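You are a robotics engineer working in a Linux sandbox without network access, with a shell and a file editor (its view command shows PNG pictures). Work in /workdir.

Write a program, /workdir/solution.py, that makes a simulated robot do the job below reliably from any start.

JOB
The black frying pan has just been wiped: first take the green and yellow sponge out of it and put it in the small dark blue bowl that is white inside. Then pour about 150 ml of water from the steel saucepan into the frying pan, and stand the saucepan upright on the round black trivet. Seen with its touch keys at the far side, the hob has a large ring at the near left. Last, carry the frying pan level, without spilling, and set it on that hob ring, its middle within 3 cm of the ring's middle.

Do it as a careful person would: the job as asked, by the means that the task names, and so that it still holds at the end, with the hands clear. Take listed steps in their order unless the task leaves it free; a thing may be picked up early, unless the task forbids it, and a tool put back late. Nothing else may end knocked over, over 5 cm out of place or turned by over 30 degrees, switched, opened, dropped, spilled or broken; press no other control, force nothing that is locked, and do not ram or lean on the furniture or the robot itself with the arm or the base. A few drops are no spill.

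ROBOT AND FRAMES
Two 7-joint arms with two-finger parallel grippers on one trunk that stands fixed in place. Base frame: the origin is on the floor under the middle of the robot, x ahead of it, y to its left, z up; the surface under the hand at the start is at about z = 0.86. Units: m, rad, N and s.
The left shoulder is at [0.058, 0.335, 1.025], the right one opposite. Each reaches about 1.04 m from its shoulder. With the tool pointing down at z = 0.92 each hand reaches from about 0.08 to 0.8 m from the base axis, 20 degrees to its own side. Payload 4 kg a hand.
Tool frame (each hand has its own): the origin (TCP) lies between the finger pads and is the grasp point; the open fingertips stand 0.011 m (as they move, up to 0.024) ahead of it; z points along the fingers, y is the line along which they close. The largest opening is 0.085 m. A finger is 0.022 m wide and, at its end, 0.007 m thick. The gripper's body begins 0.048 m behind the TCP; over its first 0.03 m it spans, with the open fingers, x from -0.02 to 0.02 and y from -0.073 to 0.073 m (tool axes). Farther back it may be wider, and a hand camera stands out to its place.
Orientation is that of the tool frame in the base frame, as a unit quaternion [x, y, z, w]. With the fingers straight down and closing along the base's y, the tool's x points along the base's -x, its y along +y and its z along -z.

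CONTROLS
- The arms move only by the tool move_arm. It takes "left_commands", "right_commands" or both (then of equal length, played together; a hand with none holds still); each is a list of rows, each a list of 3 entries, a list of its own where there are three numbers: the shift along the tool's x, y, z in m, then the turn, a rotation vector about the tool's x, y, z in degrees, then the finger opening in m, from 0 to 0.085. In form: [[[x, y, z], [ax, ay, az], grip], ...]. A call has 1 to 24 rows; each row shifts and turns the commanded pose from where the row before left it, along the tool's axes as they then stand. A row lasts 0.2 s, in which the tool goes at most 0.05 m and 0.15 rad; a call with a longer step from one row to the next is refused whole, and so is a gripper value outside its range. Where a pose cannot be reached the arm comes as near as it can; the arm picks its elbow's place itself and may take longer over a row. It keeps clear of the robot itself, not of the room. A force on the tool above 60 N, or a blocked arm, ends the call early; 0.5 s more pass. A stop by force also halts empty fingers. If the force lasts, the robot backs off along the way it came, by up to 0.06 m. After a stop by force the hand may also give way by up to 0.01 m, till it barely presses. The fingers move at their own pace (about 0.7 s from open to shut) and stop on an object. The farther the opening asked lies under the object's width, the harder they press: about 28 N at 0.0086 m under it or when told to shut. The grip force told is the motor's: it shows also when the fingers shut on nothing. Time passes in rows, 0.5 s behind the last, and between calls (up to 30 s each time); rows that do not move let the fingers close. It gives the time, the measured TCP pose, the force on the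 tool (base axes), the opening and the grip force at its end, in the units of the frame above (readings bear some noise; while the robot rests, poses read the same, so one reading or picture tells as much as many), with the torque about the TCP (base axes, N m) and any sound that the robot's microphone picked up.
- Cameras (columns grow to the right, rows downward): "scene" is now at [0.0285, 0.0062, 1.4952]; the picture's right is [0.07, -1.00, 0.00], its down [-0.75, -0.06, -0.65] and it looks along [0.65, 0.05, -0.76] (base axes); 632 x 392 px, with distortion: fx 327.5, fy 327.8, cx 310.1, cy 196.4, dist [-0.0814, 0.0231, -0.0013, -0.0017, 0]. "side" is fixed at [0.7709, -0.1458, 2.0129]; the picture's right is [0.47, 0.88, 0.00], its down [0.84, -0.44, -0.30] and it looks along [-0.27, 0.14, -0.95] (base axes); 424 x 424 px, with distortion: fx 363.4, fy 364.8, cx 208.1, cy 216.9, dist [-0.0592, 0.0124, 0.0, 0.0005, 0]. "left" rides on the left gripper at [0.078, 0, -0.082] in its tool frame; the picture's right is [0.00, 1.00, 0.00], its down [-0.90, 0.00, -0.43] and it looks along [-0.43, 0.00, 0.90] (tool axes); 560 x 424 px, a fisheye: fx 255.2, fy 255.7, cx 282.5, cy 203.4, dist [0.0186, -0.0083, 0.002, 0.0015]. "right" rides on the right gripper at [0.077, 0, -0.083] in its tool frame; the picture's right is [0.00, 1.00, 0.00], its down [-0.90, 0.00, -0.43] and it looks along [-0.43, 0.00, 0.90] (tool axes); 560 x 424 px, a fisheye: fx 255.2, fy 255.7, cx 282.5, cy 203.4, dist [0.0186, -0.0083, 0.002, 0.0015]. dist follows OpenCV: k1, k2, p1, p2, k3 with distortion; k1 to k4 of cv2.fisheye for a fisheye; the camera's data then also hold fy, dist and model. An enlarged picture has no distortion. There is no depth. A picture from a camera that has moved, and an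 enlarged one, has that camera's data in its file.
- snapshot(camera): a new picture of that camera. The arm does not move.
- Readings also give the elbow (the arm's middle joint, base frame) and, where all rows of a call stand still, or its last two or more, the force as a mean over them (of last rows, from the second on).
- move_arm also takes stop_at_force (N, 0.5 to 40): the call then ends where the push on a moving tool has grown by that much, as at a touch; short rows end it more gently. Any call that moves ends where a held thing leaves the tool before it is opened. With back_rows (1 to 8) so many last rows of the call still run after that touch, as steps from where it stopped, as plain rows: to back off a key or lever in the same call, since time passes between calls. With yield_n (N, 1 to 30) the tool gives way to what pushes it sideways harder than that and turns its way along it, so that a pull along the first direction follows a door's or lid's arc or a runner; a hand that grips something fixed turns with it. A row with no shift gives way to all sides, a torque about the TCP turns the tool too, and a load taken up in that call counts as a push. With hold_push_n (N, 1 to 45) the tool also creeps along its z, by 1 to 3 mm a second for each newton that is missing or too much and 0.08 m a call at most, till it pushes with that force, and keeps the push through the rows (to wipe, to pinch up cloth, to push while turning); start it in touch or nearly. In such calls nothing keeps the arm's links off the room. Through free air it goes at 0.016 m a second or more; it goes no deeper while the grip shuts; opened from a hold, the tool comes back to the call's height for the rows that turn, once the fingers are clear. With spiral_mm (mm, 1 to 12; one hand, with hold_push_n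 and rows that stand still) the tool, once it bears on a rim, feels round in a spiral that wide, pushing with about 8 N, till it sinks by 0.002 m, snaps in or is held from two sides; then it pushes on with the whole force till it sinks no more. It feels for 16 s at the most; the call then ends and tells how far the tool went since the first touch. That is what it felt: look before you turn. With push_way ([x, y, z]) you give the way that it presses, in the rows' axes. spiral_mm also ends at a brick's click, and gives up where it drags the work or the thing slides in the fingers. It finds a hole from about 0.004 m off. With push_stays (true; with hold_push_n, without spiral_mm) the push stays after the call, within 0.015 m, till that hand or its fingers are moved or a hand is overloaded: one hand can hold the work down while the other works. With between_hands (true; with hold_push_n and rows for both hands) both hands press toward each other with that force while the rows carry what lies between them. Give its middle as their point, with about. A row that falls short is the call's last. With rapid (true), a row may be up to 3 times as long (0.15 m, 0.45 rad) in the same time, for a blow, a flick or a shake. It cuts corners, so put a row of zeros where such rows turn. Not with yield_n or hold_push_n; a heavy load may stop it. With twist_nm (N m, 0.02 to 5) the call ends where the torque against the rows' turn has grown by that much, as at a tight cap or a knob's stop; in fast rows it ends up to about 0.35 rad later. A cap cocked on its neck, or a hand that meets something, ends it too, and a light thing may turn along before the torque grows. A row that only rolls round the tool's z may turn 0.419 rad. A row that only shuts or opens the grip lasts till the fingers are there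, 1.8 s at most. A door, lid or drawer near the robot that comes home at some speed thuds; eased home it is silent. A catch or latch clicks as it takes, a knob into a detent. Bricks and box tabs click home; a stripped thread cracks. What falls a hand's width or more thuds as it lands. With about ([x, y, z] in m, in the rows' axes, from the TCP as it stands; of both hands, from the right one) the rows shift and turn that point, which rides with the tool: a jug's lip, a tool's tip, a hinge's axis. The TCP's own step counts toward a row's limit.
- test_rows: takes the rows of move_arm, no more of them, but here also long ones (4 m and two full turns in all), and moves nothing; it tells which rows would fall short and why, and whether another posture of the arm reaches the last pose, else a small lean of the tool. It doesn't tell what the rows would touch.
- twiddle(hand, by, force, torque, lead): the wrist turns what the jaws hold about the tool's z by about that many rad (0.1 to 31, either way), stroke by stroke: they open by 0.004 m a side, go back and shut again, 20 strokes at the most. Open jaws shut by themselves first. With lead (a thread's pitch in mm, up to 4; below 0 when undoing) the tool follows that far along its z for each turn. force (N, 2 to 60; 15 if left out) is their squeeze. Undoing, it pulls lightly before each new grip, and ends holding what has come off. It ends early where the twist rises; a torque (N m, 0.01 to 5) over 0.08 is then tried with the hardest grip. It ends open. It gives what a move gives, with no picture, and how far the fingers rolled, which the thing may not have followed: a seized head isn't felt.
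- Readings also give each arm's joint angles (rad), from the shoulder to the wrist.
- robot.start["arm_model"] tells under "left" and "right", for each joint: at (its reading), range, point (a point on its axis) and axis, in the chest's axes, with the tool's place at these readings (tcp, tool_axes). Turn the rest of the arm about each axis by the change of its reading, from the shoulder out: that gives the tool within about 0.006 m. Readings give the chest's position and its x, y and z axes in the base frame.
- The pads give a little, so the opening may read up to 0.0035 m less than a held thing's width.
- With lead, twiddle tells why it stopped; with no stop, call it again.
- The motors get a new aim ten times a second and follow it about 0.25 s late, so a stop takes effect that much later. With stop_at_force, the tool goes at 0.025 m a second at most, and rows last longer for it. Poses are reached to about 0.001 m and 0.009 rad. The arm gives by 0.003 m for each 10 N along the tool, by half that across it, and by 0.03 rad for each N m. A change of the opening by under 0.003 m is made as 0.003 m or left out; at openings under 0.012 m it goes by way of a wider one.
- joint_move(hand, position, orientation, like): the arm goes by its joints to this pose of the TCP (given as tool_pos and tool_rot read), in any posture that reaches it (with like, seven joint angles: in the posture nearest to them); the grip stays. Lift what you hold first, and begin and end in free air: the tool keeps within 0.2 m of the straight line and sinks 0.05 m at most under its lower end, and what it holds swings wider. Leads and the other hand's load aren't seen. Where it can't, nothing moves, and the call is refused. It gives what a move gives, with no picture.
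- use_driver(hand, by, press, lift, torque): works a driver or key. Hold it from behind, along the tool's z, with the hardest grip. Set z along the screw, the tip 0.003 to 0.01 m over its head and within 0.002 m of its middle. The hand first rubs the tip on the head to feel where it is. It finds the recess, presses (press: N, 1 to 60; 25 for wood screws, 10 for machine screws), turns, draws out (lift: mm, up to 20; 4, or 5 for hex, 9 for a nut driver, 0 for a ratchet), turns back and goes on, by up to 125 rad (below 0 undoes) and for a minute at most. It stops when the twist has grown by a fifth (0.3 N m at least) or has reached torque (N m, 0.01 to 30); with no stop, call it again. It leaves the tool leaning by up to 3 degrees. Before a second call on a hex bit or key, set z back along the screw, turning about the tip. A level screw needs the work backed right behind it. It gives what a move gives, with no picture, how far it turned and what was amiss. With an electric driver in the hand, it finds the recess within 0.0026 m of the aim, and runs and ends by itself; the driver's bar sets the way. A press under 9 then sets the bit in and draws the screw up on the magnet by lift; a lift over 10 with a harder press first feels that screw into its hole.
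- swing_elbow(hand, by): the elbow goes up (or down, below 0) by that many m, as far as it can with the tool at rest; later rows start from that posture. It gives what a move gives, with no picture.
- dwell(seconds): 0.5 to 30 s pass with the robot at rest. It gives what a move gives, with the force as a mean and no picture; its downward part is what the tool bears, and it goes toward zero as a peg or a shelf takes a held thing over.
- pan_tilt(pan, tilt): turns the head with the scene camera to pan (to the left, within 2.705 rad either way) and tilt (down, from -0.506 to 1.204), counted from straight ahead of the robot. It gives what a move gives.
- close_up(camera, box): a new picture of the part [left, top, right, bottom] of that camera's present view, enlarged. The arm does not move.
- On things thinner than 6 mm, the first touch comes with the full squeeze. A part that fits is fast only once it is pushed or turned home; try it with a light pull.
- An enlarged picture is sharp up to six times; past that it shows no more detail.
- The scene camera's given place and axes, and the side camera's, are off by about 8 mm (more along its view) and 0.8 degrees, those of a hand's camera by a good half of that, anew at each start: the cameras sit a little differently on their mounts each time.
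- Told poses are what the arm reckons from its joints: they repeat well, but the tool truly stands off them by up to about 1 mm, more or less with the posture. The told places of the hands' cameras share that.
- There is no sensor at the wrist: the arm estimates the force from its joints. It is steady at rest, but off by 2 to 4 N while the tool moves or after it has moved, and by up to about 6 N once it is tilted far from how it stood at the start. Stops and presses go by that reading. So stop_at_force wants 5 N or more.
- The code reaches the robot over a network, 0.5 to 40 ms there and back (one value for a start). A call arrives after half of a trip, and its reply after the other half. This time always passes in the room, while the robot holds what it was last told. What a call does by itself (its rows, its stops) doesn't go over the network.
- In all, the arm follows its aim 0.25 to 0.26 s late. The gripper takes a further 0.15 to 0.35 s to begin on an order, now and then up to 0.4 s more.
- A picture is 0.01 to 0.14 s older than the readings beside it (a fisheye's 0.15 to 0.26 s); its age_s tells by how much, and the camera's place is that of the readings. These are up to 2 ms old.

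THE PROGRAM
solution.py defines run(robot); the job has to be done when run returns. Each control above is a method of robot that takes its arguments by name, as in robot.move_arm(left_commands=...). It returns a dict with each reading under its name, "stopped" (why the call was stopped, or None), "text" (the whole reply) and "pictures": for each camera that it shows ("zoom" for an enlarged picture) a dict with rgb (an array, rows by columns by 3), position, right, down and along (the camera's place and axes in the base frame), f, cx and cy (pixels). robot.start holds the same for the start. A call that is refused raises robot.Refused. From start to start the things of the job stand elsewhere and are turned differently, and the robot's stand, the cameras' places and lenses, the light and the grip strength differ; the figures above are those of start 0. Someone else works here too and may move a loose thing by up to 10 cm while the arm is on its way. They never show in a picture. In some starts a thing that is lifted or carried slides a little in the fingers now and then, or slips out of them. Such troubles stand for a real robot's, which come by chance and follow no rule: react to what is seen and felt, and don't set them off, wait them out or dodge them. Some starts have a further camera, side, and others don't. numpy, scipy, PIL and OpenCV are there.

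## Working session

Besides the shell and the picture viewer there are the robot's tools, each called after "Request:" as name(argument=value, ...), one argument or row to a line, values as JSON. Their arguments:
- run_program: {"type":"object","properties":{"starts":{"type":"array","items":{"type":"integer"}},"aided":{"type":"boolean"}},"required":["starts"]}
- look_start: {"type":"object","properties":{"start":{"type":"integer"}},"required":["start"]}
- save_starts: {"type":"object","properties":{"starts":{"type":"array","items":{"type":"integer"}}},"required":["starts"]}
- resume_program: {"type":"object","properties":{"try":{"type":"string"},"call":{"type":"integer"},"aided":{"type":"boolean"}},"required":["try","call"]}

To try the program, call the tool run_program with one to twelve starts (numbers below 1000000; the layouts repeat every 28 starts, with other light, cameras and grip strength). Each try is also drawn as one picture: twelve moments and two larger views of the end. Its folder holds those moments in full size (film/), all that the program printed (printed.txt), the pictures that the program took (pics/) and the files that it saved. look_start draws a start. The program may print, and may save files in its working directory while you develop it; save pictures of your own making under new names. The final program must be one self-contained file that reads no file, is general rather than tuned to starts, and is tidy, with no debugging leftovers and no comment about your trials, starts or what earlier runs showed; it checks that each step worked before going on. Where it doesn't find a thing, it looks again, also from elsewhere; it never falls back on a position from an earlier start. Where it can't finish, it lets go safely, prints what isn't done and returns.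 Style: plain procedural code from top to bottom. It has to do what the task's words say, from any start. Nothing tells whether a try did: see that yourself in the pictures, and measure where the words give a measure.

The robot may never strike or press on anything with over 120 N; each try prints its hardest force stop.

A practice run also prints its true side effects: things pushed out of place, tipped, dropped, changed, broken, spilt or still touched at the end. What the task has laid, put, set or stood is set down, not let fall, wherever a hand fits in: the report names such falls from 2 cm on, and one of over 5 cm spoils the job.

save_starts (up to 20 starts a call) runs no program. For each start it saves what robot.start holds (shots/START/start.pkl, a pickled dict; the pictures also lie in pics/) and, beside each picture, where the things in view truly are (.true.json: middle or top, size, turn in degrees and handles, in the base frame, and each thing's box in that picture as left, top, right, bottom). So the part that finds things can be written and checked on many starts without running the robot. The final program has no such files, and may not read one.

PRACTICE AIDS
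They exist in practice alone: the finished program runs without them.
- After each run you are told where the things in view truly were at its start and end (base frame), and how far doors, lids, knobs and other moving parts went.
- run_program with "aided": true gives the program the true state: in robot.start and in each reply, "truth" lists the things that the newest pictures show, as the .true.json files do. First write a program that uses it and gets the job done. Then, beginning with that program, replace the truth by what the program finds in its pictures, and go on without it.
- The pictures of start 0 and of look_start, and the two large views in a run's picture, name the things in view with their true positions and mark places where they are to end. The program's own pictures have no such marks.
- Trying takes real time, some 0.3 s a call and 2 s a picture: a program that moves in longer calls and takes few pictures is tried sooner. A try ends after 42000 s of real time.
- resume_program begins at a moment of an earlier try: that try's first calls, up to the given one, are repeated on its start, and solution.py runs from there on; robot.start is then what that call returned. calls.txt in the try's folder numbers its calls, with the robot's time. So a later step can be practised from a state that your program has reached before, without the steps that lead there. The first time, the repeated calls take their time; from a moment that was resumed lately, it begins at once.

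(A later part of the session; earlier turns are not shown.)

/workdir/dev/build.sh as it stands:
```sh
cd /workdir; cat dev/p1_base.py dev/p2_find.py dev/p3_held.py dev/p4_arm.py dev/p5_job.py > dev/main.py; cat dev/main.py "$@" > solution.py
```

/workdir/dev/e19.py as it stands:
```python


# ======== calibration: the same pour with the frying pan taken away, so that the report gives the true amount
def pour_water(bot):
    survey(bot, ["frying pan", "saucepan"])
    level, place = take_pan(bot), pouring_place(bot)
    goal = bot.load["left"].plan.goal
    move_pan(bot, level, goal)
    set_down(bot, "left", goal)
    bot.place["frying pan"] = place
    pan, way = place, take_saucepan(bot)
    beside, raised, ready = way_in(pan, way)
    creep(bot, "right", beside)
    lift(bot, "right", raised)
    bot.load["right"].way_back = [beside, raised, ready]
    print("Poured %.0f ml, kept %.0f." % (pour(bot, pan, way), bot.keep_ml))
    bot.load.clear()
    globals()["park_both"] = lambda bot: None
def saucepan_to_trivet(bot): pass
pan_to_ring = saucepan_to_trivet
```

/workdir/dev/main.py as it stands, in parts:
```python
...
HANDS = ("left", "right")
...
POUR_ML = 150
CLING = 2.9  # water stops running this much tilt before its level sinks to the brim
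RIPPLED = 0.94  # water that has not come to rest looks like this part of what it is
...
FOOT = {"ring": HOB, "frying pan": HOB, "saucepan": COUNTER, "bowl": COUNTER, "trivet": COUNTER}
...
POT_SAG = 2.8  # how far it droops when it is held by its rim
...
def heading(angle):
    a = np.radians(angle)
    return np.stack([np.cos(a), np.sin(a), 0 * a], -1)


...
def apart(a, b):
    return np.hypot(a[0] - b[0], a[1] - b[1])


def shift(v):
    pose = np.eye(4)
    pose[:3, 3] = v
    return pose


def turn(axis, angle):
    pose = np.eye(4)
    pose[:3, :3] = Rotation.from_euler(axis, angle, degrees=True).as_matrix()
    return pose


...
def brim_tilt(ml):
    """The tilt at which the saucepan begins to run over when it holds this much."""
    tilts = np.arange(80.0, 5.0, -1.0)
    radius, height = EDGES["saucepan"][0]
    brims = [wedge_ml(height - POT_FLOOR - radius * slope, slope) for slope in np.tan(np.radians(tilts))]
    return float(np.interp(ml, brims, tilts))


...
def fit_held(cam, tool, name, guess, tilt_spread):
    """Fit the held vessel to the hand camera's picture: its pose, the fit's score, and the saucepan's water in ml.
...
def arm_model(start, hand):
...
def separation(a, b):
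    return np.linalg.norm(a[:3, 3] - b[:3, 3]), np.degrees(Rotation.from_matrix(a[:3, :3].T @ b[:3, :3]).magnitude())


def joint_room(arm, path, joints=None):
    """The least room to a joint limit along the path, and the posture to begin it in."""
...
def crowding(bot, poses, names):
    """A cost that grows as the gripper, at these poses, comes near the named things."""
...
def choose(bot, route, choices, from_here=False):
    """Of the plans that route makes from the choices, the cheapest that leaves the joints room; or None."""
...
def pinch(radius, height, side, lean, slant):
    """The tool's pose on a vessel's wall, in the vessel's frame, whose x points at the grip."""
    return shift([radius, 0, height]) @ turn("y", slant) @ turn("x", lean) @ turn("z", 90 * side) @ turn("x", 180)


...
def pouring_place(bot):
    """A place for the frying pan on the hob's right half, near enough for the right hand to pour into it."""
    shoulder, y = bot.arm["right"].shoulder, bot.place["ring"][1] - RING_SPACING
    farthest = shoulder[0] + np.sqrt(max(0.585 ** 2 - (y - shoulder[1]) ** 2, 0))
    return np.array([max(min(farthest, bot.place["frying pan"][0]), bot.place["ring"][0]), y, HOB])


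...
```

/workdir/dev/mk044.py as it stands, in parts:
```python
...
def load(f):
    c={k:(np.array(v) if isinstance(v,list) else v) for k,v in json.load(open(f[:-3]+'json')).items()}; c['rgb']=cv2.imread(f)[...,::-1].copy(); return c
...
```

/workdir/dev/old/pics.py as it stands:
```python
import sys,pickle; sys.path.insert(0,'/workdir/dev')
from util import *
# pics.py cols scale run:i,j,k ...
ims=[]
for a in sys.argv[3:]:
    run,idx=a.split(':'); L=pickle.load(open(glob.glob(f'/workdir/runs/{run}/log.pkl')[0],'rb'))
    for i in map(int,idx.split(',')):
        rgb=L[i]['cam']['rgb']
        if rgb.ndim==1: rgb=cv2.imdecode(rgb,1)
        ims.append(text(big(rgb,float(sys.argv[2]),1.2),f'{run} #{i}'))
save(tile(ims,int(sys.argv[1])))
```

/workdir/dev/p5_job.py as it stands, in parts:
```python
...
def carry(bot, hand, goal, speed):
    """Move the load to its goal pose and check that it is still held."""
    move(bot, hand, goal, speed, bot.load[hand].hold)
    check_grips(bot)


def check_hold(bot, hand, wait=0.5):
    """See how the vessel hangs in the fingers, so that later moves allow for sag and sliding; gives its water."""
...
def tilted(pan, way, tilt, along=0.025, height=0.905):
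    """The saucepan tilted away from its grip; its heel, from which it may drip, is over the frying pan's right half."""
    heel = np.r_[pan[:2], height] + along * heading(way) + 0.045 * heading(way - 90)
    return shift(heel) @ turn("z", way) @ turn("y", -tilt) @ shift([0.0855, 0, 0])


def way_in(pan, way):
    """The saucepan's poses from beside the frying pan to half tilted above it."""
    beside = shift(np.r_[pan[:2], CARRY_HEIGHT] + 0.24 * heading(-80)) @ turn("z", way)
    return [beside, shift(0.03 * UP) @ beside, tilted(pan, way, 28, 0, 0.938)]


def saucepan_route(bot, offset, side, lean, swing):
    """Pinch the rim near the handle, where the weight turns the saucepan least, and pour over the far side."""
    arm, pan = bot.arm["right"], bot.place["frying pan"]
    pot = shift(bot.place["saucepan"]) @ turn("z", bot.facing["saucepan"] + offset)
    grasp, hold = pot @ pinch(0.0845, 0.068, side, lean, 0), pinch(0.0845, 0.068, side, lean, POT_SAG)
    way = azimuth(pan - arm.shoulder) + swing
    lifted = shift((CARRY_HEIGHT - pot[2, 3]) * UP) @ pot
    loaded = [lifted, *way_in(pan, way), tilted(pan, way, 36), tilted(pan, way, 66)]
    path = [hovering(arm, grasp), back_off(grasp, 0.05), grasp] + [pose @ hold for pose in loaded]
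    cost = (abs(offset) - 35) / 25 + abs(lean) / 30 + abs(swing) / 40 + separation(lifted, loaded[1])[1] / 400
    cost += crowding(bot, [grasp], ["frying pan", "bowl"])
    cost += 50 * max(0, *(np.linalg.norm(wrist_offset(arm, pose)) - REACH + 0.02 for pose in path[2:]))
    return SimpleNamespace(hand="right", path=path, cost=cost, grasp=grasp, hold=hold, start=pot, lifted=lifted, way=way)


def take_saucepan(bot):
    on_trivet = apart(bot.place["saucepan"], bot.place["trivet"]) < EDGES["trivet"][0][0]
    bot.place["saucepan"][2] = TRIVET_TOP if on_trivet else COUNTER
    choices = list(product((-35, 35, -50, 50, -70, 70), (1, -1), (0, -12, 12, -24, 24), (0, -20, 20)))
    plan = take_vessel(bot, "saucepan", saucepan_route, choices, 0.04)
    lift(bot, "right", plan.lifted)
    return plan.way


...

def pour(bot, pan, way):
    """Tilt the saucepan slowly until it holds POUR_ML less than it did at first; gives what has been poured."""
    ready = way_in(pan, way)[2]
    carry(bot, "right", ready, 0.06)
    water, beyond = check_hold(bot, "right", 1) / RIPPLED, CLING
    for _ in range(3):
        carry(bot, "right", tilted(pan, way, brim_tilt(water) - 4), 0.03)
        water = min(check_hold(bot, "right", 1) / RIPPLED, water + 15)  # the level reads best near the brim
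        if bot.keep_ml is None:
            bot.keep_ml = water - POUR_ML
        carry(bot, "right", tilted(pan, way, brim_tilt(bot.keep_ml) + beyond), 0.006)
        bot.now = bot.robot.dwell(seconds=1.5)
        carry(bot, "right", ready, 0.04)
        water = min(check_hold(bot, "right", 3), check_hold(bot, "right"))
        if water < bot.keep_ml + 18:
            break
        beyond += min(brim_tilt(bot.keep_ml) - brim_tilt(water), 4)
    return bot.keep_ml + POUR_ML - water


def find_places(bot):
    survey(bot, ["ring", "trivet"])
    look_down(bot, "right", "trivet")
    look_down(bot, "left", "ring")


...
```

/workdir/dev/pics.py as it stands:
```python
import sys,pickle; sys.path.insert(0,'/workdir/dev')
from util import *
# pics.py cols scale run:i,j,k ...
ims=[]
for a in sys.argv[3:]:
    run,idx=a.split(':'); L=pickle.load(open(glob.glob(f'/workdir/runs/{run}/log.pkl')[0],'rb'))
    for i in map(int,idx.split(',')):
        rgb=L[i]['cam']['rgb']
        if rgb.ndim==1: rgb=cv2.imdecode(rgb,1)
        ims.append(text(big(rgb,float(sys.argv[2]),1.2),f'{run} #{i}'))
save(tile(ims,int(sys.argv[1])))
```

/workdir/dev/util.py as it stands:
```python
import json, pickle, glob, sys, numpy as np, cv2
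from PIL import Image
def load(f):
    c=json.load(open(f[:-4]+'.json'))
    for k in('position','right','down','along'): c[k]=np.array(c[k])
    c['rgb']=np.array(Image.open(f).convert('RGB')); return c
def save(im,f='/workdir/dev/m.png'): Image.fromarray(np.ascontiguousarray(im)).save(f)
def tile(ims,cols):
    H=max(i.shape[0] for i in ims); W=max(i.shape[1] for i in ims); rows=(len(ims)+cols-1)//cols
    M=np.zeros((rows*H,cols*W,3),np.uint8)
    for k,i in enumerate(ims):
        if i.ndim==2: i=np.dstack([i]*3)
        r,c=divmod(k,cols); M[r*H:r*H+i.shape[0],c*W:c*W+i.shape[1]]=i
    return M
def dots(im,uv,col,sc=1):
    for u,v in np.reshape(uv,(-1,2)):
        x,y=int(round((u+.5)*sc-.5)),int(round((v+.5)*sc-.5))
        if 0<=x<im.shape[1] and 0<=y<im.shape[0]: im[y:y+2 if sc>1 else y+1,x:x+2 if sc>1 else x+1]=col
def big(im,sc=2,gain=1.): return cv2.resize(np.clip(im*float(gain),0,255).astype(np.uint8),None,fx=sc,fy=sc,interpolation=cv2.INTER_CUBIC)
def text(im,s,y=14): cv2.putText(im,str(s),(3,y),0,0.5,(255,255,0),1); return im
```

View /workdir/dev/m.png

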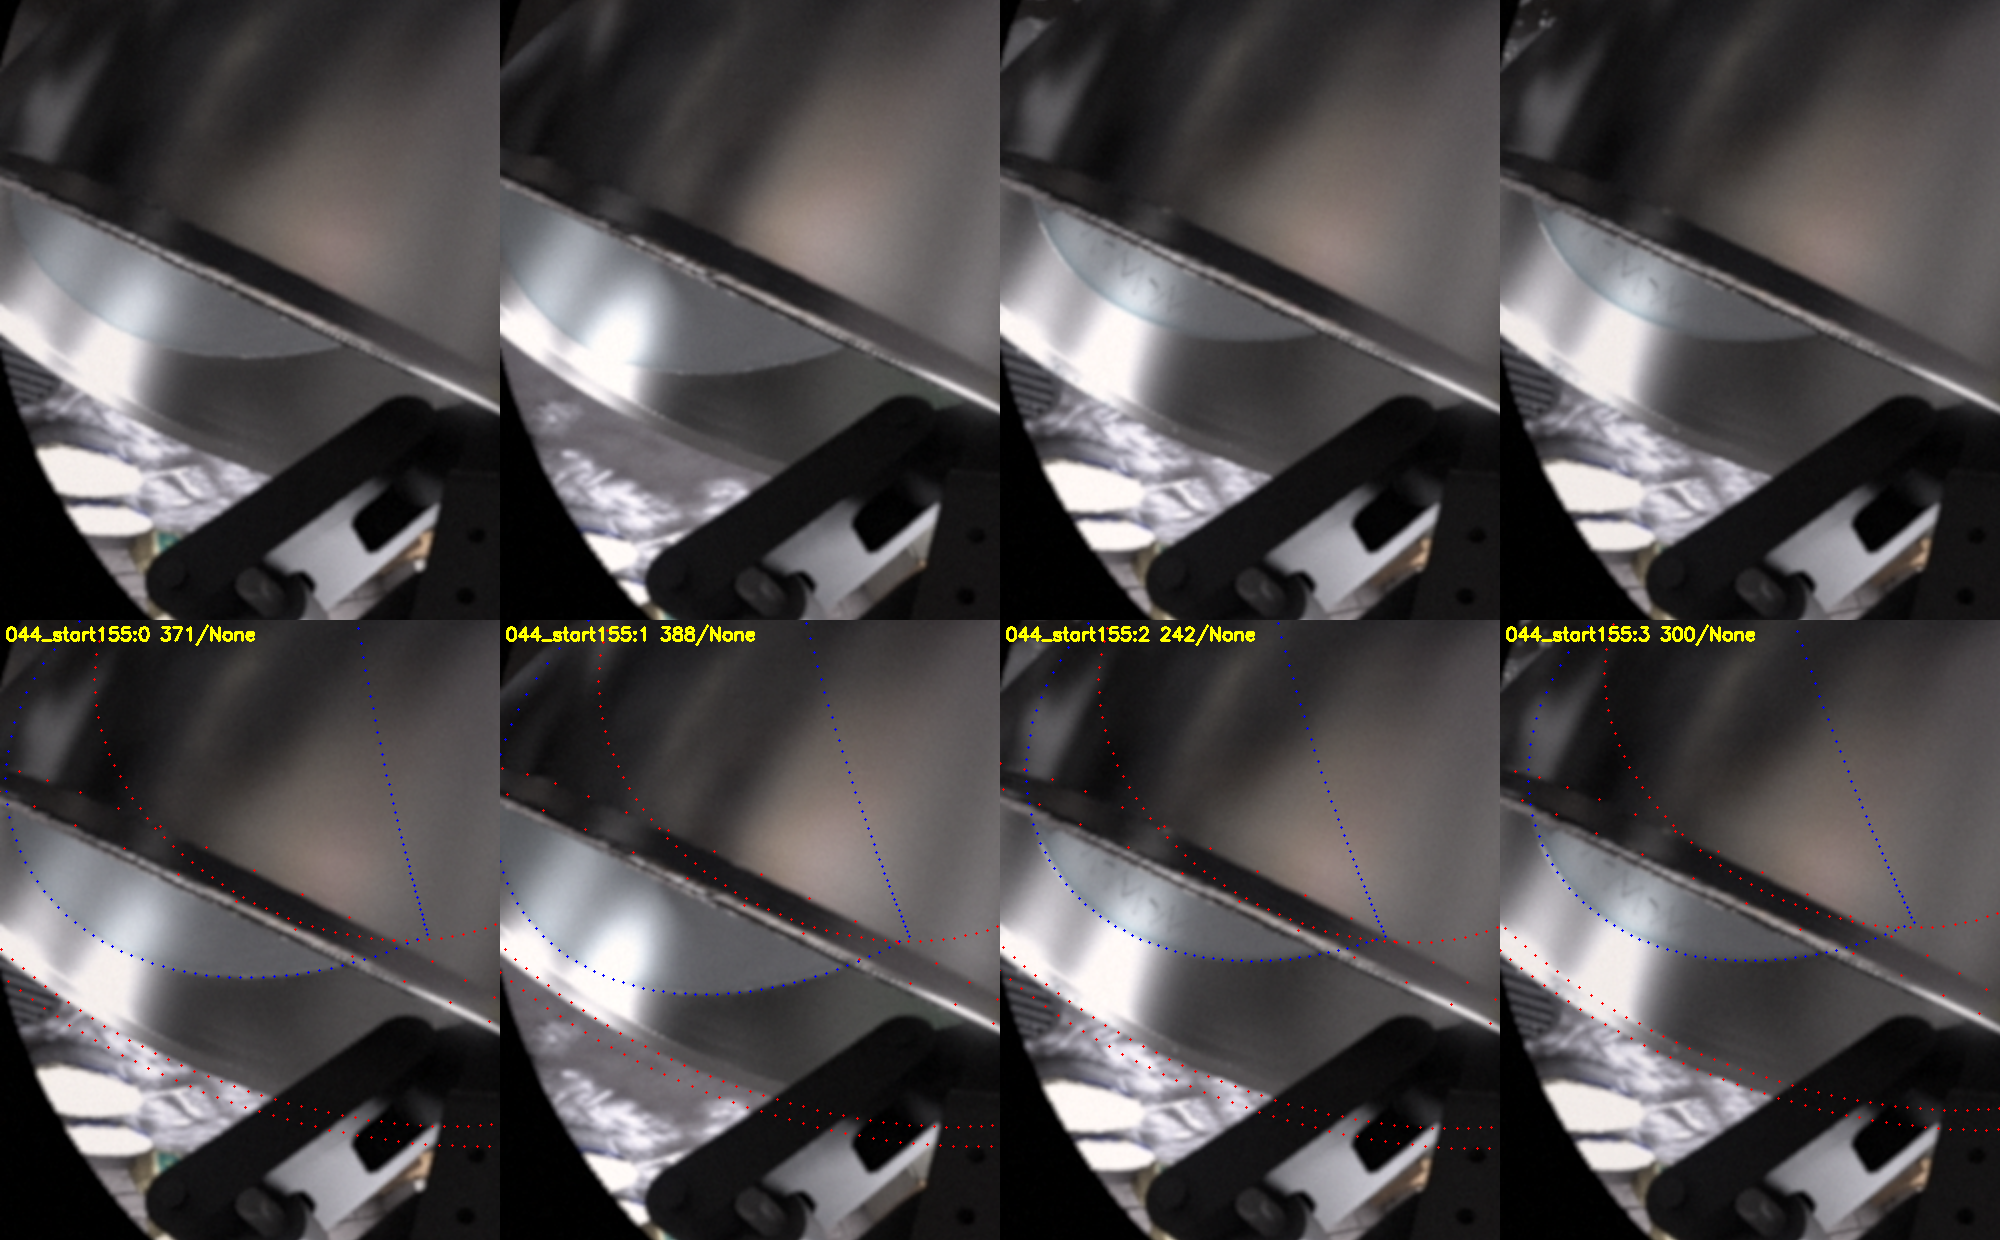

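```bash
cd /workdir && cat > dev/t22.py <<'E'
import sys,glob,json,pickle,numpy as np
sys.path.insert(0,'dev')
from main import *
from multiprocessing import Pool
def mk(s,jit=0):
    st=pickle.load(open('shots/%d/start.pkl'%s,'rb')); T={}
    for f in glob.glob('shots/%d/**/*.true.json'%s,recursive=True):
        j=json.load(open(f)); j=j if isinstance(j,list) else j.get('things',j)
        for t in j:
            if 'centre' in t or 'ring' in t['name']: T[t['name']]=t
    bot=SimpleNamespace(now=st,place={},facing={},load={},arm={h:arm_model(st,h) for h in HANDS})
    for n,(tn,off) in {"frying pan":("frying pan",.0745),"saucepan":("saucepan",.083),"bowl":("navy flowered bowl",0),"trivet":("trivet",0)}.items():
        t=T[tn]; bot.facing[n]=t.get('yaw',0.); bot.place[n]=np.r_[(np.array(t['centre'])-off*heading(bot.facing[n]))[:2],FOOT[n]]
    bot.place['ring']=bot.place['frying pan']+[-.198,.295,0]
    p=pouring_place(bot)
    if apart(p,bot.place['frying pan'])>.03: bot.place['frying pan']=p
    return bot
def one(s):
    bot=mk(s); out=[]
    C=list(product((-35,35,-50,50,-70,70),(1,-1),(0,-12,12,-24,24),(0,-20,20)))
    for lo in (-24,-12,0):
        p=choose(bot,saucepan_route,[c for c in C if c[1]*c[2]>=lo]); out.append(p and (p.choice,round(float(p.cost),1)))
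    return s,bot.facing['saucepan'],out
if __name__=='__main__':
    for l in (-24,-12,0,12,24): print(l,(pinch(.0845,.068,1,l,0)@[.077,0,-.083,1]).round(3))
    for r in Pool(4).map(one,range(28)): print(r if r[2][0]!=r[2][2] else (r[0],r[2][0]))
E
OMP_NUM_THREADS=1 python3 dev/t22.py; python3 - <<'E'
import sys,pickle,numpy as np
sys.path.insert(0,'/workdir/dev')
from main import *
for d in pickle.load(open('/workdir/dev/ml044.pkl','rb')):
  if d['id'] in ('044_start159:0','044_start154:1','044_start157:1'):
    for e in (3.7,-2):
        grip=np.linalg.solve(d['guess'],d['tool'][:,3])[:3]
        g=d['guess']@shift(grip)@turn('y',-e)@shift(-grip); o=[]
        for k in range(3):
            g,sc,ml=fit_held(d['cam'],d['tool'],'saucepan',g,.02); o.append('%.1f %.0f %.2f'%(np.degrees(np.arccos(g[2,2])),ml,sc))
        print(d['id'],round(d['tilt'],1),e,o)
E
```

```text
-24 [0.084 0.104 0.113 1.   ]
-12 [0.084 0.093 0.133 1.   ]
0 [0.084 0.077 0.151 1.   ]
12 [0.084 0.058 0.165 1.   ]
24 [0.084 0.037 0.175 1.   ]
(0, ((-35, 1, 0, 0), 0.4))
(1, ((35, -1, -12, 0), 0.4))
(2, ((-35, 1, 0, 0), 0.4))
(3, ((-35, -1, 0, 0), 0.3))
(4, ((35, -1, 0, 0), 0.2))
(5, ((35, -1, 0, 0), 0.2))
(6, ((-35, 1, 0, 0), 0.4))
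(7, ((-35, 1, 0, 0), 0.4))
(8, ((35, 1, 0, 0), 0.2))
(9, ((-35, 1, 0, 0), 0.4))
(10, ((35, -1, -12, 0), 0.6))
(11, ((-35, 1, 0, 0), 0.4))
(12, ((35, 1, 0, 0), 0.2))
(13, ((-35, 1, 0, 0), 0.4))
(14, ((35, 1, 0, 0), 0.2))
(15, -7.0, [((35, 1, -24, 0), 0.8), ((-35, -1, 12, 0), 0.6), ((50, -1, -12, 0), 1.0)])
(16, ((35, -1, 0, 0), 0.0))
(17, ((-35, 1, 0, 0), 0.4))
(18, ((35, -1, -12, 0), 0.4))
(19, ((-35, 1, 0, 0), 0.4))
(20, -18.0, [((-35, -1, 12, 0), 0.6), ((-35, -1, 12, 0), 0.6), ((-35, 1, 12, -20), 1.1)])
(21, ((35, -1, 0, 0), 0.2))
(22, ((35, -1, -12, 0), 0.5))
(23, ((-35, 1, 0, 0), 0.4))
(24, ((-35, 1, 0, 0), 0.4))
(25, ((-35, 1, 0, 0), 0.4))
(26, ((-35, 1, 0, 0), 0.4))
(27, ((-35, 1, 0, 0), 0.4))
044_start154:1 37.0 3.7 ['37.7 425 0.61', '37.1 427 0.62', '36.9 427 0.62']
044_start154:1 37.0 -2 ['36.7 427 0.62', '36.9 427 0.62', '36.9 427 0.62']
044_start157:1 38.5 3.7 ['39.3 389 0.48', '38.5 386 0.48', '38.5 386 0.48']
044_start157:1 38.5 -2 ['38.3 387 0.48', '38.5 387 0.48', '38.4 387 0.48']
044_start159:0 32.3 3.7 ['33.4 436 0.53', '32.5 437 0.54', '32.4 437 0.54']
044_start159:0 32.3 -2 ['32.1 441 0.54', '32.2 440 0.54', '32.3 440 0.54']
```

```bash
cd /workdir && python3 - <<'E'
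p='dev/p5_job.py'; s=open(p).read()
a=s.index('def pour(bot'); b=s.index('def find_places')
s=s[:a]+'''def water_ml(bot, wait):
    """The water in the held saucepan: the lower of two looks, since a fit that goes astray reads high."""
    return min(check_hold(bot, "right", wait), check_hold(bot, "right"))


def pour(bot, pan, way):
    """Tilt the saucepan slowly until it holds POUR_ML less than it did at first; gives what has been poured."""
    ready = way_in(pan, way)[2]
    carry(bot, "right", ready, 0.06)
    water, beyond = water_ml(bot, 1) / RIPPLED, CLING
    for _ in range(3):
        carry(bot, "right", tilted(pan, way, brim_tilt(water) - 4), 0.03)
        water = min(water_ml(bot, 1) / RIPPLED, water + 20)  # the level reads best near the brim
        if bot.keep_ml is None:
            bot.keep_ml = water - POUR_ML
        carry(bot, "right", tilted(pan, way, brim_tilt(bot.keep_ml) + beyond), 0.006)
        bot.now, steepest = bot.robot.dwell(seconds=1.5), bot.aim["right"]
        carry(bot, "right", ready, 0.04)
        water = water_ml(bot, 3)
        if water < bot.keep_ml + 15:
            break
        reached = np.degrees(np.arccos((steepest @ np.linalg.inv(bot.load["right"].hold))[2, 2]))
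        beyond = min(reached - brim_tilt(water), beyond + 3)
    return bot.keep_ml + POUR_ML - water


'''+s[b:]
s=s.replace('''    """Pinch the rim near the handle, where the weight turns the saucepan least, and pour over the far side."""
''','''    """Pinch the rim near the handle, where the weight turns the saucepan least, and pour over the far side.

    A lean below zero lowers the hand's camera, which then sees less of the water.
    """
''')
s=s.replace("pot @ pinch(0.0845, 0.068, side, lean, 0), pinch(0.0845, 0.068, side, lean, POT_SAG)","pot @ pinch(0.0845, 0.068, side, side * lean, 0), pinch(0.0845, 0.068, side, side * lean, POT_SAG)")
s=s.replace("abs(lean) / 30 + abs(swing) / 40 + separation(lifted, loaded[1])[1] / 400\n    cost += crowding(","max(lean / 30, -lean / 8) + abs(swing) / 40\n    cost += separation(lifted, loaded[1])[1] / 400 + crowding(")
s=s.replace("(0, -12, 12, -24, 24)","(0, 12, 24, -12)")
open(p,'w').write(s)
p='dev/t22.py'; s=open(p).read()
a=s.index('def one')
s=s[:a]+'''def one(s):
    bot=mk(s); out=[]; f=bot.facing['saucepan']
    C=list(product((-35,35,-50,50,-70,70),(1,-1),(0,12,24,-12),(0,-20,20)))
    for df in (-3,0,3):
        bot.facing['saucepan']=f+df
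        p=choose(bot,saucepan_route,C); out.append(p and (p.choice,round(float(p.cost),1),round(float(joint_room(bot.arm['right'],p.path)[0]),2)))
    return s,f,out
if __name__=='__main__':
    for r in Pool(4).map(one,range(28)):
        if any(o is None or o[0][2] or o[2]<.5 for o in r[2]): print(r)
'''
open(p,'w').write(s)
E
sh dev/build.sh; OMP_NUM_THREADS=1 python3 dev/t22.py; python3 - <<'E'
import sys,pickle,numpy as np
sys.path.insert(0,'/workdir/dev')
from main import *
for d in pickle.load(open('/workdir/dev/ml.pkl','rb')):
  if (d['id'].startswith('027_start151') and d['tilt']>33) or (d['id'].startswith('033_start140') and d['tilt']>25):
        g=d['guess']; o=[]
        for k in range(3):
            g,sc,ml=fit_held(d['cam'],d['tool'],'saucepan',g,.02); o.append('%.1f z%.0f %.0f %.2f'%(np.degrees(np.arccos(g[2,2])),1000*np.linalg.solve(g,d['tool'])[2,3],ml,sc))
        print(d['id'],d['true'],o)
E
```

```text
(1, 18.0, [((35, -1, 12, 0), 0.4, 0.43), ((35, -1, 12, 0), 0.4, 0.44), ((35, -1, 12, 0), 0.4, 0.45)])
(2, -90.0, [((35, -1, 0, 0), 0.2, 0.42), ((-35, 1, 0, 0), 0.4, 0.48), ((-35, 1, 0, 0), 0.4, 0.48)])
(3, -173.0, [((-35, -1, 0, 0), 0.3, 0.36), ((-35, -1, 0, 0), 0.3, 0.37), ((-35, -1, 0, 0), 0.3, 0.38)])
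(4, -90.0, [((35, -1, 0, 0), 0.2, 0.45), ((35, -1, 0, 0), 0.2, 0.45), ((35, -1, 0, 0), 0.2, 0.45)])
(5, -90.0, [((35, -1, 0, 0), 0.2, 0.45), ((35, -1, 0, 0), 0.2, 0.45), ((35, -1, 0, 0), 0.2, 0.45)])
(6, -90.0, [((-35, 1, 0, 0), 0.4, 0.49), ((-35, 1, 0, 0), 0.4, 0.49), ((-35, 1, 0, 0), 0.4, 0.49)])
(7, -90.0, [((-35, 1, 0, 0), 0.4, 0.46), ((-35, 1, 0, 0), 0.4, 0.46), ((-35, 1, 0, 0), 0.4, 0.46)])
(8, -90.0, [((35, 1, 0, 0), 0.2, 0.45), ((35, 1, 0, 0), 0.2, 0.45), ((35, 1, 0, 0), 0.2, 0.45)])
(9, -90.0, [((-35, 1, 0, 0), 0.4, 0.48), ((-35, 1, 0, 0), 0.4, 0.48), ((-35, 1, 0, 0), 0.4, 0.48)])
(10, 83.0, [((35, -1, 12, 0), 0.6, 0.5), ((35, -1, 12, 0), 0.6, 0.5), ((-35, -1, 12, 0), 0.4, 0.45)])
(11, -90.0, [((-35, 1, 0, 0), 0.4, 0.49), ((-35, 1, 0, 0), 0.4, 0.49), ((-35, 1, 0, 0), 0.4, 0.49)])
(12, -90.0, [((35, 1, 0, 0), 0.2, 0.41), ((35, 1, 0, 0), 0.2, 0.41), ((35, 1, 0, 0), 0.2, 0.41)])
(13, -90.0, [((35, -1, 0, 0), 0.2, 0.43), ((-35, 1, 0, 0), 0.4, 0.48), ((-35, 1, 0, 0), 0.4, 0.48)])
(14, -90.0, [((35, 1, 0, 0), 0.3, 0.49), ((35, 1, 0, 0), 0.2, 0.49), ((35, 1, 0, 0), 0.2, 0.49)])
(15, -7.0, [((50, -1, 12, 0), 1.0, 0.41), ((50, -1, 12, 0), 1.0, 0.42), ((50, -1, 12, 0), 1.0, 0.42)])
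(16, 2.0, [((35, -1, 0, 0), 0.0, 0.39), ((35, -1, 0, 0), 0.0, 0.4), ((35, -1, 0, 0), 0.0, 0.41)])
(17, -90.0, [((35, 1, 0, 0), 0.2, 0.42), ((-35, 1, 0, 0), 0.4, 0.48), ((-35, 1, 0, 0), 0.4, 0.48)])
(18, 6.0, [((35, -1, 12, 0), 0.4, 0.43), ((35, -1, 12, 0), 0.4, 0.43), ((35, -1, 12, 0), 0.4, 0.46)])
(19, -90.0, [((-35, 1, 0, 0), 0.4, 0.49), ((-35, 1, 0, 0), 0.4, 0.49), ((-35, 1, 0, 0), 0.4, 0.49)])
(20, -18.0, [((-35, 1, 12, -20), 1.1, 0.43), ((-35, 1, 12, -20), 1.1, 0.43), ((-35, 1, 12, -20), 1.1, 0.43)])
(21, -90.0, [((35, -1, 0, 0), 0.2, 0.42), ((35, -1, 0, 0), 0.2, 0.41), ((35, -1, 0, 0), 0.2, 0.4)])
(22, 28.0, [((35, -1, 12, 0), 0.5, 0.49), ((35, -1, 12, 0), 0.5, 0.49), ((35, -1, 12, 0), 0.5, 0.49)])
(23, -90.0, [((-35, 1, 0, 0), 0.4, 0.49), ((-35, 1, 0, 0), 0.4, 0.49), ((-35, 1, 0, 0), 0.4, 0.49)])
(24, -90.0, [((-35, 1, 0, 0), 0.4, 0.49), ((-35, 1, 0, 0), 0.4, 0.49), ((-35, 1, 0, 0), 0.4, 0.49)])
(26, -90.0, [((-35, 1, 0, 0), 0.4, 0.49), ((-35, 1, 0, 0), 0.4, 0.49), ((-35, 1, 0, 0), 0.4, 0.49)])
(27, -90.0, [((-35, 1, 0, 0), 0.4, 0.49), ((-35, 1, 0, 0), 0.4, 0.49), ((-35, 1, 0, 0), 0.4, 0.49)])
027_start151:25 439 ['37.4 z63 469 0.42', '37.4 z63 469 0.42', '37.4 z74 415 0.49']
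033_start140:7 481 ['29.7 z77 733 0.37', '30.5 z86 433 0.28', '30.7 z86 435 0.28']
```

```bash
cd /workdir && sh dev/build.sh dev/hook.py dev/e19.py && python3 -c "import solution"
```

```text
(no output)
```

Request:
run_program(
  starts=[153,155,158,159,160],
  aided=true,
)

```text
start 153: the program ran to its end; ended at 223 s after 108 calls; force stops 0; side effects: spilled 136 ml or g; saucepan is still touched; something was spilt; picture: runs/045_start153/film.png
truly, at the start (base frame, m): sponge middle [0.596, 0.024, 0.886]; navy flowered bowl middle [0.881, -0.2, 0.89], turned -109.0 degrees; saucepan middle [0.59, -0.353, 0.909], turned -90.0 degrees; frying pan middle [0.621, 0.095, 0.903], turned 70.0 degrees; trivet top [0.334, -0.251, 0.878], turned 104.0 degrees; hob back right ring top [0.398, 0.32, 0.866], turned 90.0 degrees; trivet middle [0.334, -0.251, 0.869], turned 104.0 degrees; hob plus key middle [0.764, 0.122, 0.866], slid to -0.0 (shut 0.0, open 0.002); hob minus key middle [0.764, 0.082, 0.866], slid to -0.0 (shut 0.0, open 0.002); hob one zone key middle [0.764, 0.182, 0.866], slid to -0.0 (shut 0.0, open 0.002); hob two zone key middle [0.764, 0.222, 0.866], slid to -0.0 (shut 0.0, open 0.002)
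truly, at the end (base frame, m): sponge middle [0.892, -0.208, 0.915]; navy flowered bowl middle [0.881, -0.2, 0.89], turned -109.0 degrees; saucepan middle [0.671, 0.022, 1.056], turned 1.0 degrees; frying pan middle [0.431, 0.39, 0.903], turned 74.0 degrees; trivet top [0.334, -0.251, 0.878], turned 104.0 degrees; hob back right ring top [0.398, 0.32, 0.866], turned 90.0 degrees; hob power key middle [0.764, 0.042, 0.866], slid to -0.0 (shut 0.0, open 0.002); hob minus key middle [0.764, 0.082, 0.866], slid to -0.0 (shut 0.0, open 0.002); hob plus key middle [0.764, 0.122, 0.866], slid to -0.0 (shut 0.0, open 0.002); hob one zone key middle [0.764, 0.182, 0.866], slid to -0.0 (shut 0.0, open 0.002); hob two zone key middle [0.764, 0.222, 0.866], slid to -0.0 (shut 0.0, open 0.002); hob three zone key middle [0.764, 0.262, 0.866], slid to -0.0 (shut 0.0, open 0.002); hob four zone key middle [0.764, 0.302, 0.866], slid to -0.0 (shut 0.0, open 0.002)
truly, parts that move: hob plus key slides from 0 (shut) to 2 (open) mm: -0 at the start, -0 to -0 on the way, -0 at the end; hob minus key slides from 0 (shut) to 2 (open) mm: -0 at the start, -0 to -0 on the way, -0 at the end; hob one zone key slides from 0 (shut) to 2 (open) mm: -0 at the start, -0 to -0 on the way, -0 at the end; hob two zone key slides from 0 (shut) to 2 (open) mm: -0 at the start, -0 to -0 on the way, -0 at the end; hob power key slides from 0 (shut) to 2 (open) mm: -0 at the start, -0 to -0 on the way, -0 at the end; hob three zone key slides from 0 (shut) to 2 (open) mm: -0 at the start, -0 to -0 on the way, -0 at the end; hob four zone key slides from 0 (shut) to 2 (open) mm: -0 at the start, -0 to -0 on the way, -0 at the end
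Poured 137 ml, kept 257.
The job is done.

start 155: the program ran to its end; ended at 225 s after 111 calls; force stops 0; side effects: spilled 147 ml or g; saucepan is still touched; something was spilt; picture: runs/045_start155/film.png
truly, at the start (base frame, m): sponge middle [0.596, 0.025, 0.886]; navy flowered bowl middle [0.902, -0.013, 0.89], turned 105.0 degrees; saucepan middle [0.766, -0.364, 0.909], turned -7.0 degrees; frying pan middle [0.621, 0.095, 0.903], turned 70.0 degrees; trivet top [0.379, -0.312, 0.878], turned 160.0 degrees; hob back right ring top [0.398, 0.32, 0.866], turned 90.0 degrees; trivet middle [0.379, -0.312, 0.869], turned 160.0 degrees
truly, at the end (base frame, m): sponge middle [0.914, -0.009, 0.914]; navy flowered bowl middle [0.902, -0.013, 0.89], turned 105.0 degrees; saucepan middle [0.677, 0.018, 1.055], turned 0.0 degrees; frying pan middle [0.431, 0.399, 0.903], turned 77.0 degrees; trivet top [0.379, -0.312, 0.878], turned 160.0 degrees; hob back right ring top [0.398, 0.32, 0.866], turned 90.0 degrees; hob power key middle [0.764, 0.042, 0.866], slid to -0.0 (shut 0.0, open 0.002); hob minus key middle [0.764, 0.082, 0.866], slid to -0.0 (shut 0.0, open 0.002); hob plus key middle [0.764, 0.122, 0.866], slid to -0.0 (shut 0.0, open 0.002); hob one zone key middle [0.764, 0.182, 0.866], slid to -0.0 (shut 0.0, open 0.002); hob two zone key middle [0.764, 0.222, 0.866], slid to -0.0 (shut 0.0, open 0.002); hob three zone key middle [0.764, 0.262, 0.866], slid to -0.0 (shut 0.0, open 0.002); hob four zone key middle [0.764, 0.302, 0.866], slid to -0.0 (shut 0.0, open 0.002)
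truly, parts that move: hob power key slides from 0 (shut) to 2 (open) mm: -0 at the start, -0 to -0 on the way, -0 at the end; hob minus key slides from 0 (shut) to 2 (open) mm: -0 at the start, -0 to -0 on the way, -0 at the end; hob plus key slides from 0 (shut) to 2 (open) mm: -0 at the start, -0 to -0 on the way, -0 at the end; hob one zone key slides from 0 (shut) to 2 (open) mm: -0 at the start, -0 to -0 on the way, -0 at the end; hob two zone key slides from 0 (shut) to 2 (open) mm: -0 at the start, -0 to -0 on the way, -0 at the end; hob three zone key slides from 0 (shut) to 2 (open) mm: -0 at the start, -0 to -0 on the way, -0 at the end; hob four zone key slides from 0 (shut) to 2 (open) mm: -0 at the start, -0 to -0 on the way, -0 at the end
Poured 141 ml, kept 338.
The job is done.

start 158: the program ran to its end; ended at 261 s after 129 calls; force stops 0; side effects: spilled 149 ml or g; saucepan is still touched; something was spilt; picture: runs/045_start158/film.png
truly, at the start (base frame, m): sponge middle [0.546, 0.074, 0.886]; navy flowered bowl middle [0.933, -0.044, 0.89], turned 180.0 degrees; saucepan middle [0.735, -0.36, 0.909], turned 6.0 degrees; frying pan middle [0.571, 0.145, 0.903], turned 70.0 degrees; trivet top [0.295, -0.217, 0.878], turned 143.0 degrees; hob back right ring top [0.348, 0.37, 0.866], turned 90.0 degrees; trivet middle [0.295, -0.217, 0.869], turned 143.0 degrees; meat pie middle [0.398, -0.472, 0.881], turned 90.0 degrees
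truly, at the end (base frame, m): sponge middle [0.944, -0.049, 0.915]; navy flowered bowl middle [0.933, -0.044, 0.89], turned 180.0 degrees; saucepan middle [0.632, 0.087, 1.053], turned 6.0 degrees; frying pan middle [0.378, 0.435, 0.903], turned 68.0 degrees; trivet top [0.295, -0.217, 0.878], turned 143.0 degrees; hob back right ring top [0.348, 0.37, 0.866], turned 90.0 degrees; hob minus key middle [0.714, 0.132, 0.866], slid to -0.0 (shut 0.0, open 0.002); hob power key middle [0.714, 0.092, 0.866], slid to -0.0 (shut 0.0, open 0.002); hob plus key middle [0.714, 0.172, 0.866], slid to -0.0 (shut 0.0, open 0.002); hob one zone key middle [0.714, 0.232, 0.866], slid to -0.0 (shut 0.0, open 0.002); hob two zone key middle [0.714, 0.272, 0.866], slid to -0.0 (shut 0.0, open 0.002); hob three zone key middle [0.714, 0.312, 0.866], slid to -0.0 (shut 0.0, open 0.002); hob four zone key middle [0.714, 0.352, 0.866], slid to -0.0 (shut 0.0, open 0.002)
truly, parts that move: hob power key slides from 0 (shut) to 2 (open) mm: -0 at the start, -0 to -0 on the way, -0 at the end; hob minus key slides from 0 (shut) to 2 (open) mm: -0 at the start, -0 to -0 on the way, -0 at the end; hob plus key slides from 0 (shut) to 2 (open) mm: -0 at the start, -0 to -0 on the way, -0 at the end; hob one zone key slides from 0 (shut) to 2 (open) mm: -0 at the start, -0 to -0 on the way, -0 at the end; hob two zone key slides from 0 (shut) to 2 (open) mm: -0 at the start, -0 to -0 on the way, -0 at the end; hob three zone key slides from 0 (shut) to 2 (open) mm: -0 at the start, -0 to -0 on the way, -0 at the end; hob four zone key slides from 0 (shut) to 2 (open) mm: -0 at the start, -0 to -0 on the way, -0 at the end
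While finding the trivet and the ring: the trivet is not where it was.
While finding the trivet and the ring: the trivet is not where it was.
While finding the trivet and the ring: the trivet is not where it was.
Poured 152 ml, kept 290.
The job is done.

start 159: the program ran to its end; ended at 229 s after 111 calls; force stops 0; side effects: spilled 134 ml or g; saucepan is still touched; something was spilt; picture: runs/045_start159/film.png
truly, at the start (base frame, m): sponge middle [0.596, 0.025, 0.886]; navy flowered bowl middle [0.956, 0.006, 0.89], turned 116.0 degrees; saucepan middle [0.59, -0.353, 0.909], turned -90.0 degrees; frying pan middle [0.621, 0.095, 0.903], turned 70.0 degrees; trivet top [0.343, -0.289, 0.878], turned 48.0 degrees; hob back right ring top [0.398, 0.32, 0.866], turned 90.0 degrees; trivet middle [0.343, -0.289, 0.869], turned 48.0 degrees; meat pie middle [0.448, -0.522, 0.881], turned 90.0 degrees
truly, at the end (base frame, m): sponge middle [0.968, 0.002, 0.915]; navy flowered bowl middle [0.956, 0.006, 0.89], turned 116.0 degrees; saucepan middle [0.603, 0.1, 1.056], turned 77.0 degrees; frying pan middle [0.425, 0.39, 0.903], turned 70.0 degrees; trivet top [0.343, -0.289, 0.878], turned 48.0 degrees; hob back right ring top [0.398, 0.32, 0.866], turned 90.0 degrees; hob power key middle [0.764, 0.042, 0.866], slid to -0.0 (shut 0.0, open 0.002); hob minus key middle [0.764, 0.082, 0.866], slid to -0.0 (shut 0.0, open 0.002); hob plus key middle [0.764, 0.122, 0.866], slid to -0.0 (shut 0.0, open 0.002); hob one zone key middle [0.764, 0.182, 0.866], slid to -0.0 (shut 0.0, open 0.002); hob two zone key middle [0.764, 0.222, 0.866], slid to -0.0 (shut 0.0, open 0.002); hob three zone key middle [0.764, 0.262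, 0.866], slid to -0.0 (shut 0.0, open 0.002); hob four zone key middle [0.764, 0.302, 0.866], slid to -0.0 (shut 0.0, open 0.002)
truly, parts that move: hob power key slides from 0 (shut) to 2 (open) mm: -0 at the start, -0 to -0 on the way, -0 at the end; hob minus key slides from 0 (shut) to 2 (open) mm: -0 at the start, -0 to -0 on the way, -0 at the end; hob plus key slides from 0 (shut) to 2 (open) mm: -0 at the start, -0 to -0 on the way, -0 at the end; hob one zone key slides from 0 (shut) to 2 (open) mm: -0 at the start, -0 to -0 on the way, -0 at the end; hob two zone key slides from 0 (shut) to 2 (open) mm: -0 at the start, -0 to -0 on the way, -0 at the end; hob three zone key slides from 0 (shut) to 2 (open) mm: -0 at the start, -0 to -0 on the way, -0 at the end; hob four zone key slides from 0 (shut) to 2 (open) mm: -0 at the start, -0 to -0 on the way, -0 at the end
Poured 136 ml, kept 322.
The job is done.

start 160: the program ran to its end; ended at 231 s after 116 calls; force stops 0; side effects: spilled 147 ml or g; saucepan is still touched; something was spilt; picture: runs/045_start160/film.png
truly, at the start (base frame, m): sponge middle [0.596, 0.074, 0.886]; navy flowered bowl middle [0.961, 0.093, 0.89], turned 30.0 degrees; saucepan middle [0.773, -0.37, 0.909], turned -18.0 degrees; frying pan middle [0.621, 0.145, 0.903], turned 70.0 degrees; trivet top [0.452, -0.222, 0.878], turned -165.0 degrees; hob back right ring top [0.398, 0.37, 0.866], turned 90.0 degrees; trivet middle [0.452, -0.222, 0.869], turned -165.0 degrees; hob plus key middle [0.764, 0.172, 0.866], slid to -0.0 (shut 0.0, open 0.002); hob one zone key middle [0.764, 0.232, 0.866], slid to -0.0 (shut 0.0, open 0.002); hob minus key middle [0.764, 0.132, 0.866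], slid to -0.0 (shut 0.0, open 0.002); hob two zone key middle [0.764, 0.272, 0.866], slid to -0.0 (shut 0.0, open 0.002); hob three zone key middle [0.764, 0.312, 0.866], slid to -0.0 (shut 0.0, open 0.002)
truly, at the end (base frame, m): sponge middle [0.972, 0.09, 0.914]; navy flowered bowl middle [0.961, 0.093, 0.89], turned 30.0 degrees; saucepan middle [0.578, 0.133, 1.055], turned 62.0 degrees; frying pan middle [0.429, 0.452, 0.903], turned 77.0 degrees; trivet top [0.452, -0.222, 0.878], turned -165.0 degrees; hob back right ring top [0.398, 0.37, 0.866], turned 90.0 degrees; hob power key middle [0.764, 0.092, 0.866], slid to -0.0 (shut 0.0, open 0.002); hob minus key middle [0.764, 0.132, 0.866], slid to -0.0 (shut 0.0, open 0.002); hob plus key middle [0.764, 0.172, 0.866], slid to -0.0 (shut 0.0, open 0.002); hob one zone key middle [0.764, 0.232, 0.866], slid to -0.0 (shut 0.0, open 0.002); hob two zone key middle [0.764, 0.272, 0.866], slid to -0.0 (shut 0.0, open 0.002); hob three zone key middle [0.764, 0.312, 0.866], slid to -0.0 (shut 0.0, open 0.002); hob four zone key middle [0.764, 0.352, 0.866], slid to -0.0 (shut 0.0, open 0.002); trivet middle [0.452, -0.222, 0.869], turned -165.0 degrees
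truly, parts that move: hob plus key slides from 0 (shut) to 2 (open) mm: -0 at the start, -0 to -0 on the way, -0 at the end; hob one zone key slides from 0 (shut) to 2 (open) mm: -0 at the start, -0 to -0 on the way, -0 at the end; hob minus key slides from 0 (shut) to 2 (open) mm: -0 at the start, -0 to -0 on the way, -0 at the end; hob two zone key slides from 0 (shut) to 2 (open) mm: -0 at the start, -0 to -0 on the way, -0 at the end; hob three zone key slides from 0 (shut) to 2 (open) mm: -0 at the start, -0 to -0 on the way, -0 at the end; hob four zone key slides from 0 (shut) to 2 (open) mm: -0 at the start, -0 to -0 on the way, -0 at the end; hob power key slides from 0 (shut) to 2 (open) mm: -0 at the start, -0 to -0 on the way, -0 at the end
Poured 148 ml, kept 290.
The job is done.
```

```bash
cd /workdir && grep trivet runs/045_start158/log.txt | cut -c1-120; grep -h "right trivet" runs/02[4-9]*/log.txt runs/03[1-5]*/log.txt runs/045*/log.txt | sed -E "s/.*\[\('([0-9.]+)'.*\('([0-9.]+)'.*/\1 \2/" | sort | awk '{printf "%s/%s ",$1,$2}'; n=$(grep "right trivet" runs/045_start158/log.txt | head -1 | sed -E 's/ *#([0-9]+).*/\1/'); python3 dev/pics.py 2 1 045_start158:$((n-1)),$n
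```

```text
  #10 scene trivet [('0.49', [-13, 11]), ('0.30', [273, -127])] 
  #11 right trivet [('0.29', [-4, -8]), ('0.29', [-4, -8])] 
While finding the trivet and the ring: the trivet is not where it was.
  #12 scene trivet [('0.49', [-13, 11]), ('0.31', [273, -128])] 
  #13 right trivet [('0.29', [-3, -9]), ('0.29', [-3, -9])] 
While finding the trivet and the ring: the trivet is not where it was.
  #14 scene trivet [('0.49', [-13, 11]), ('0.30', [273, -127])] 
  #15 right trivet [('0.29', [-3, -8]), ('0.29', [-3, -8])] 
While finding the trivet and the ring: the trivet is not where it was.
  #16 scene trivet [('0.49', [-13, 11]), ('0.30', [273, -127])] 
  #17 right trivet [('0.31', [-2, -8]), ('0.29', [-3, -9])] 
0.29/0.29 0.29/0.29 0.29/0.29 0.31/0.29 0.37/0.23 0.37/0.32 0.37/0.33 0.37/0.34 0.37/0.35 0.37/0.36 0.38/0.33 0.38/0.33 0.38/0.34 0.38/0.36 0.38/0.38 0.39/0.19 0.39/0.23 0.39/0.30 0.39/0.37 0.41/0.23 0.41/0.29 0.42/0.16 0.43/0.26 0.45/0.20 0.47/0.29 0.51/0.19 0.51/0.19 0.52/0.15 0.52/0.24 0.53/0.33 0.54/0.19 0.54/0.20 0.54/0.21 0.54/0.21 0.54/0.22 0.54/0.22 0.54/0.23 0.54/0.24 0.54/0.24 0.54/0.32 0.54/0.33 0.55/0.22 0.56/0.18 0.57/0.19 
```

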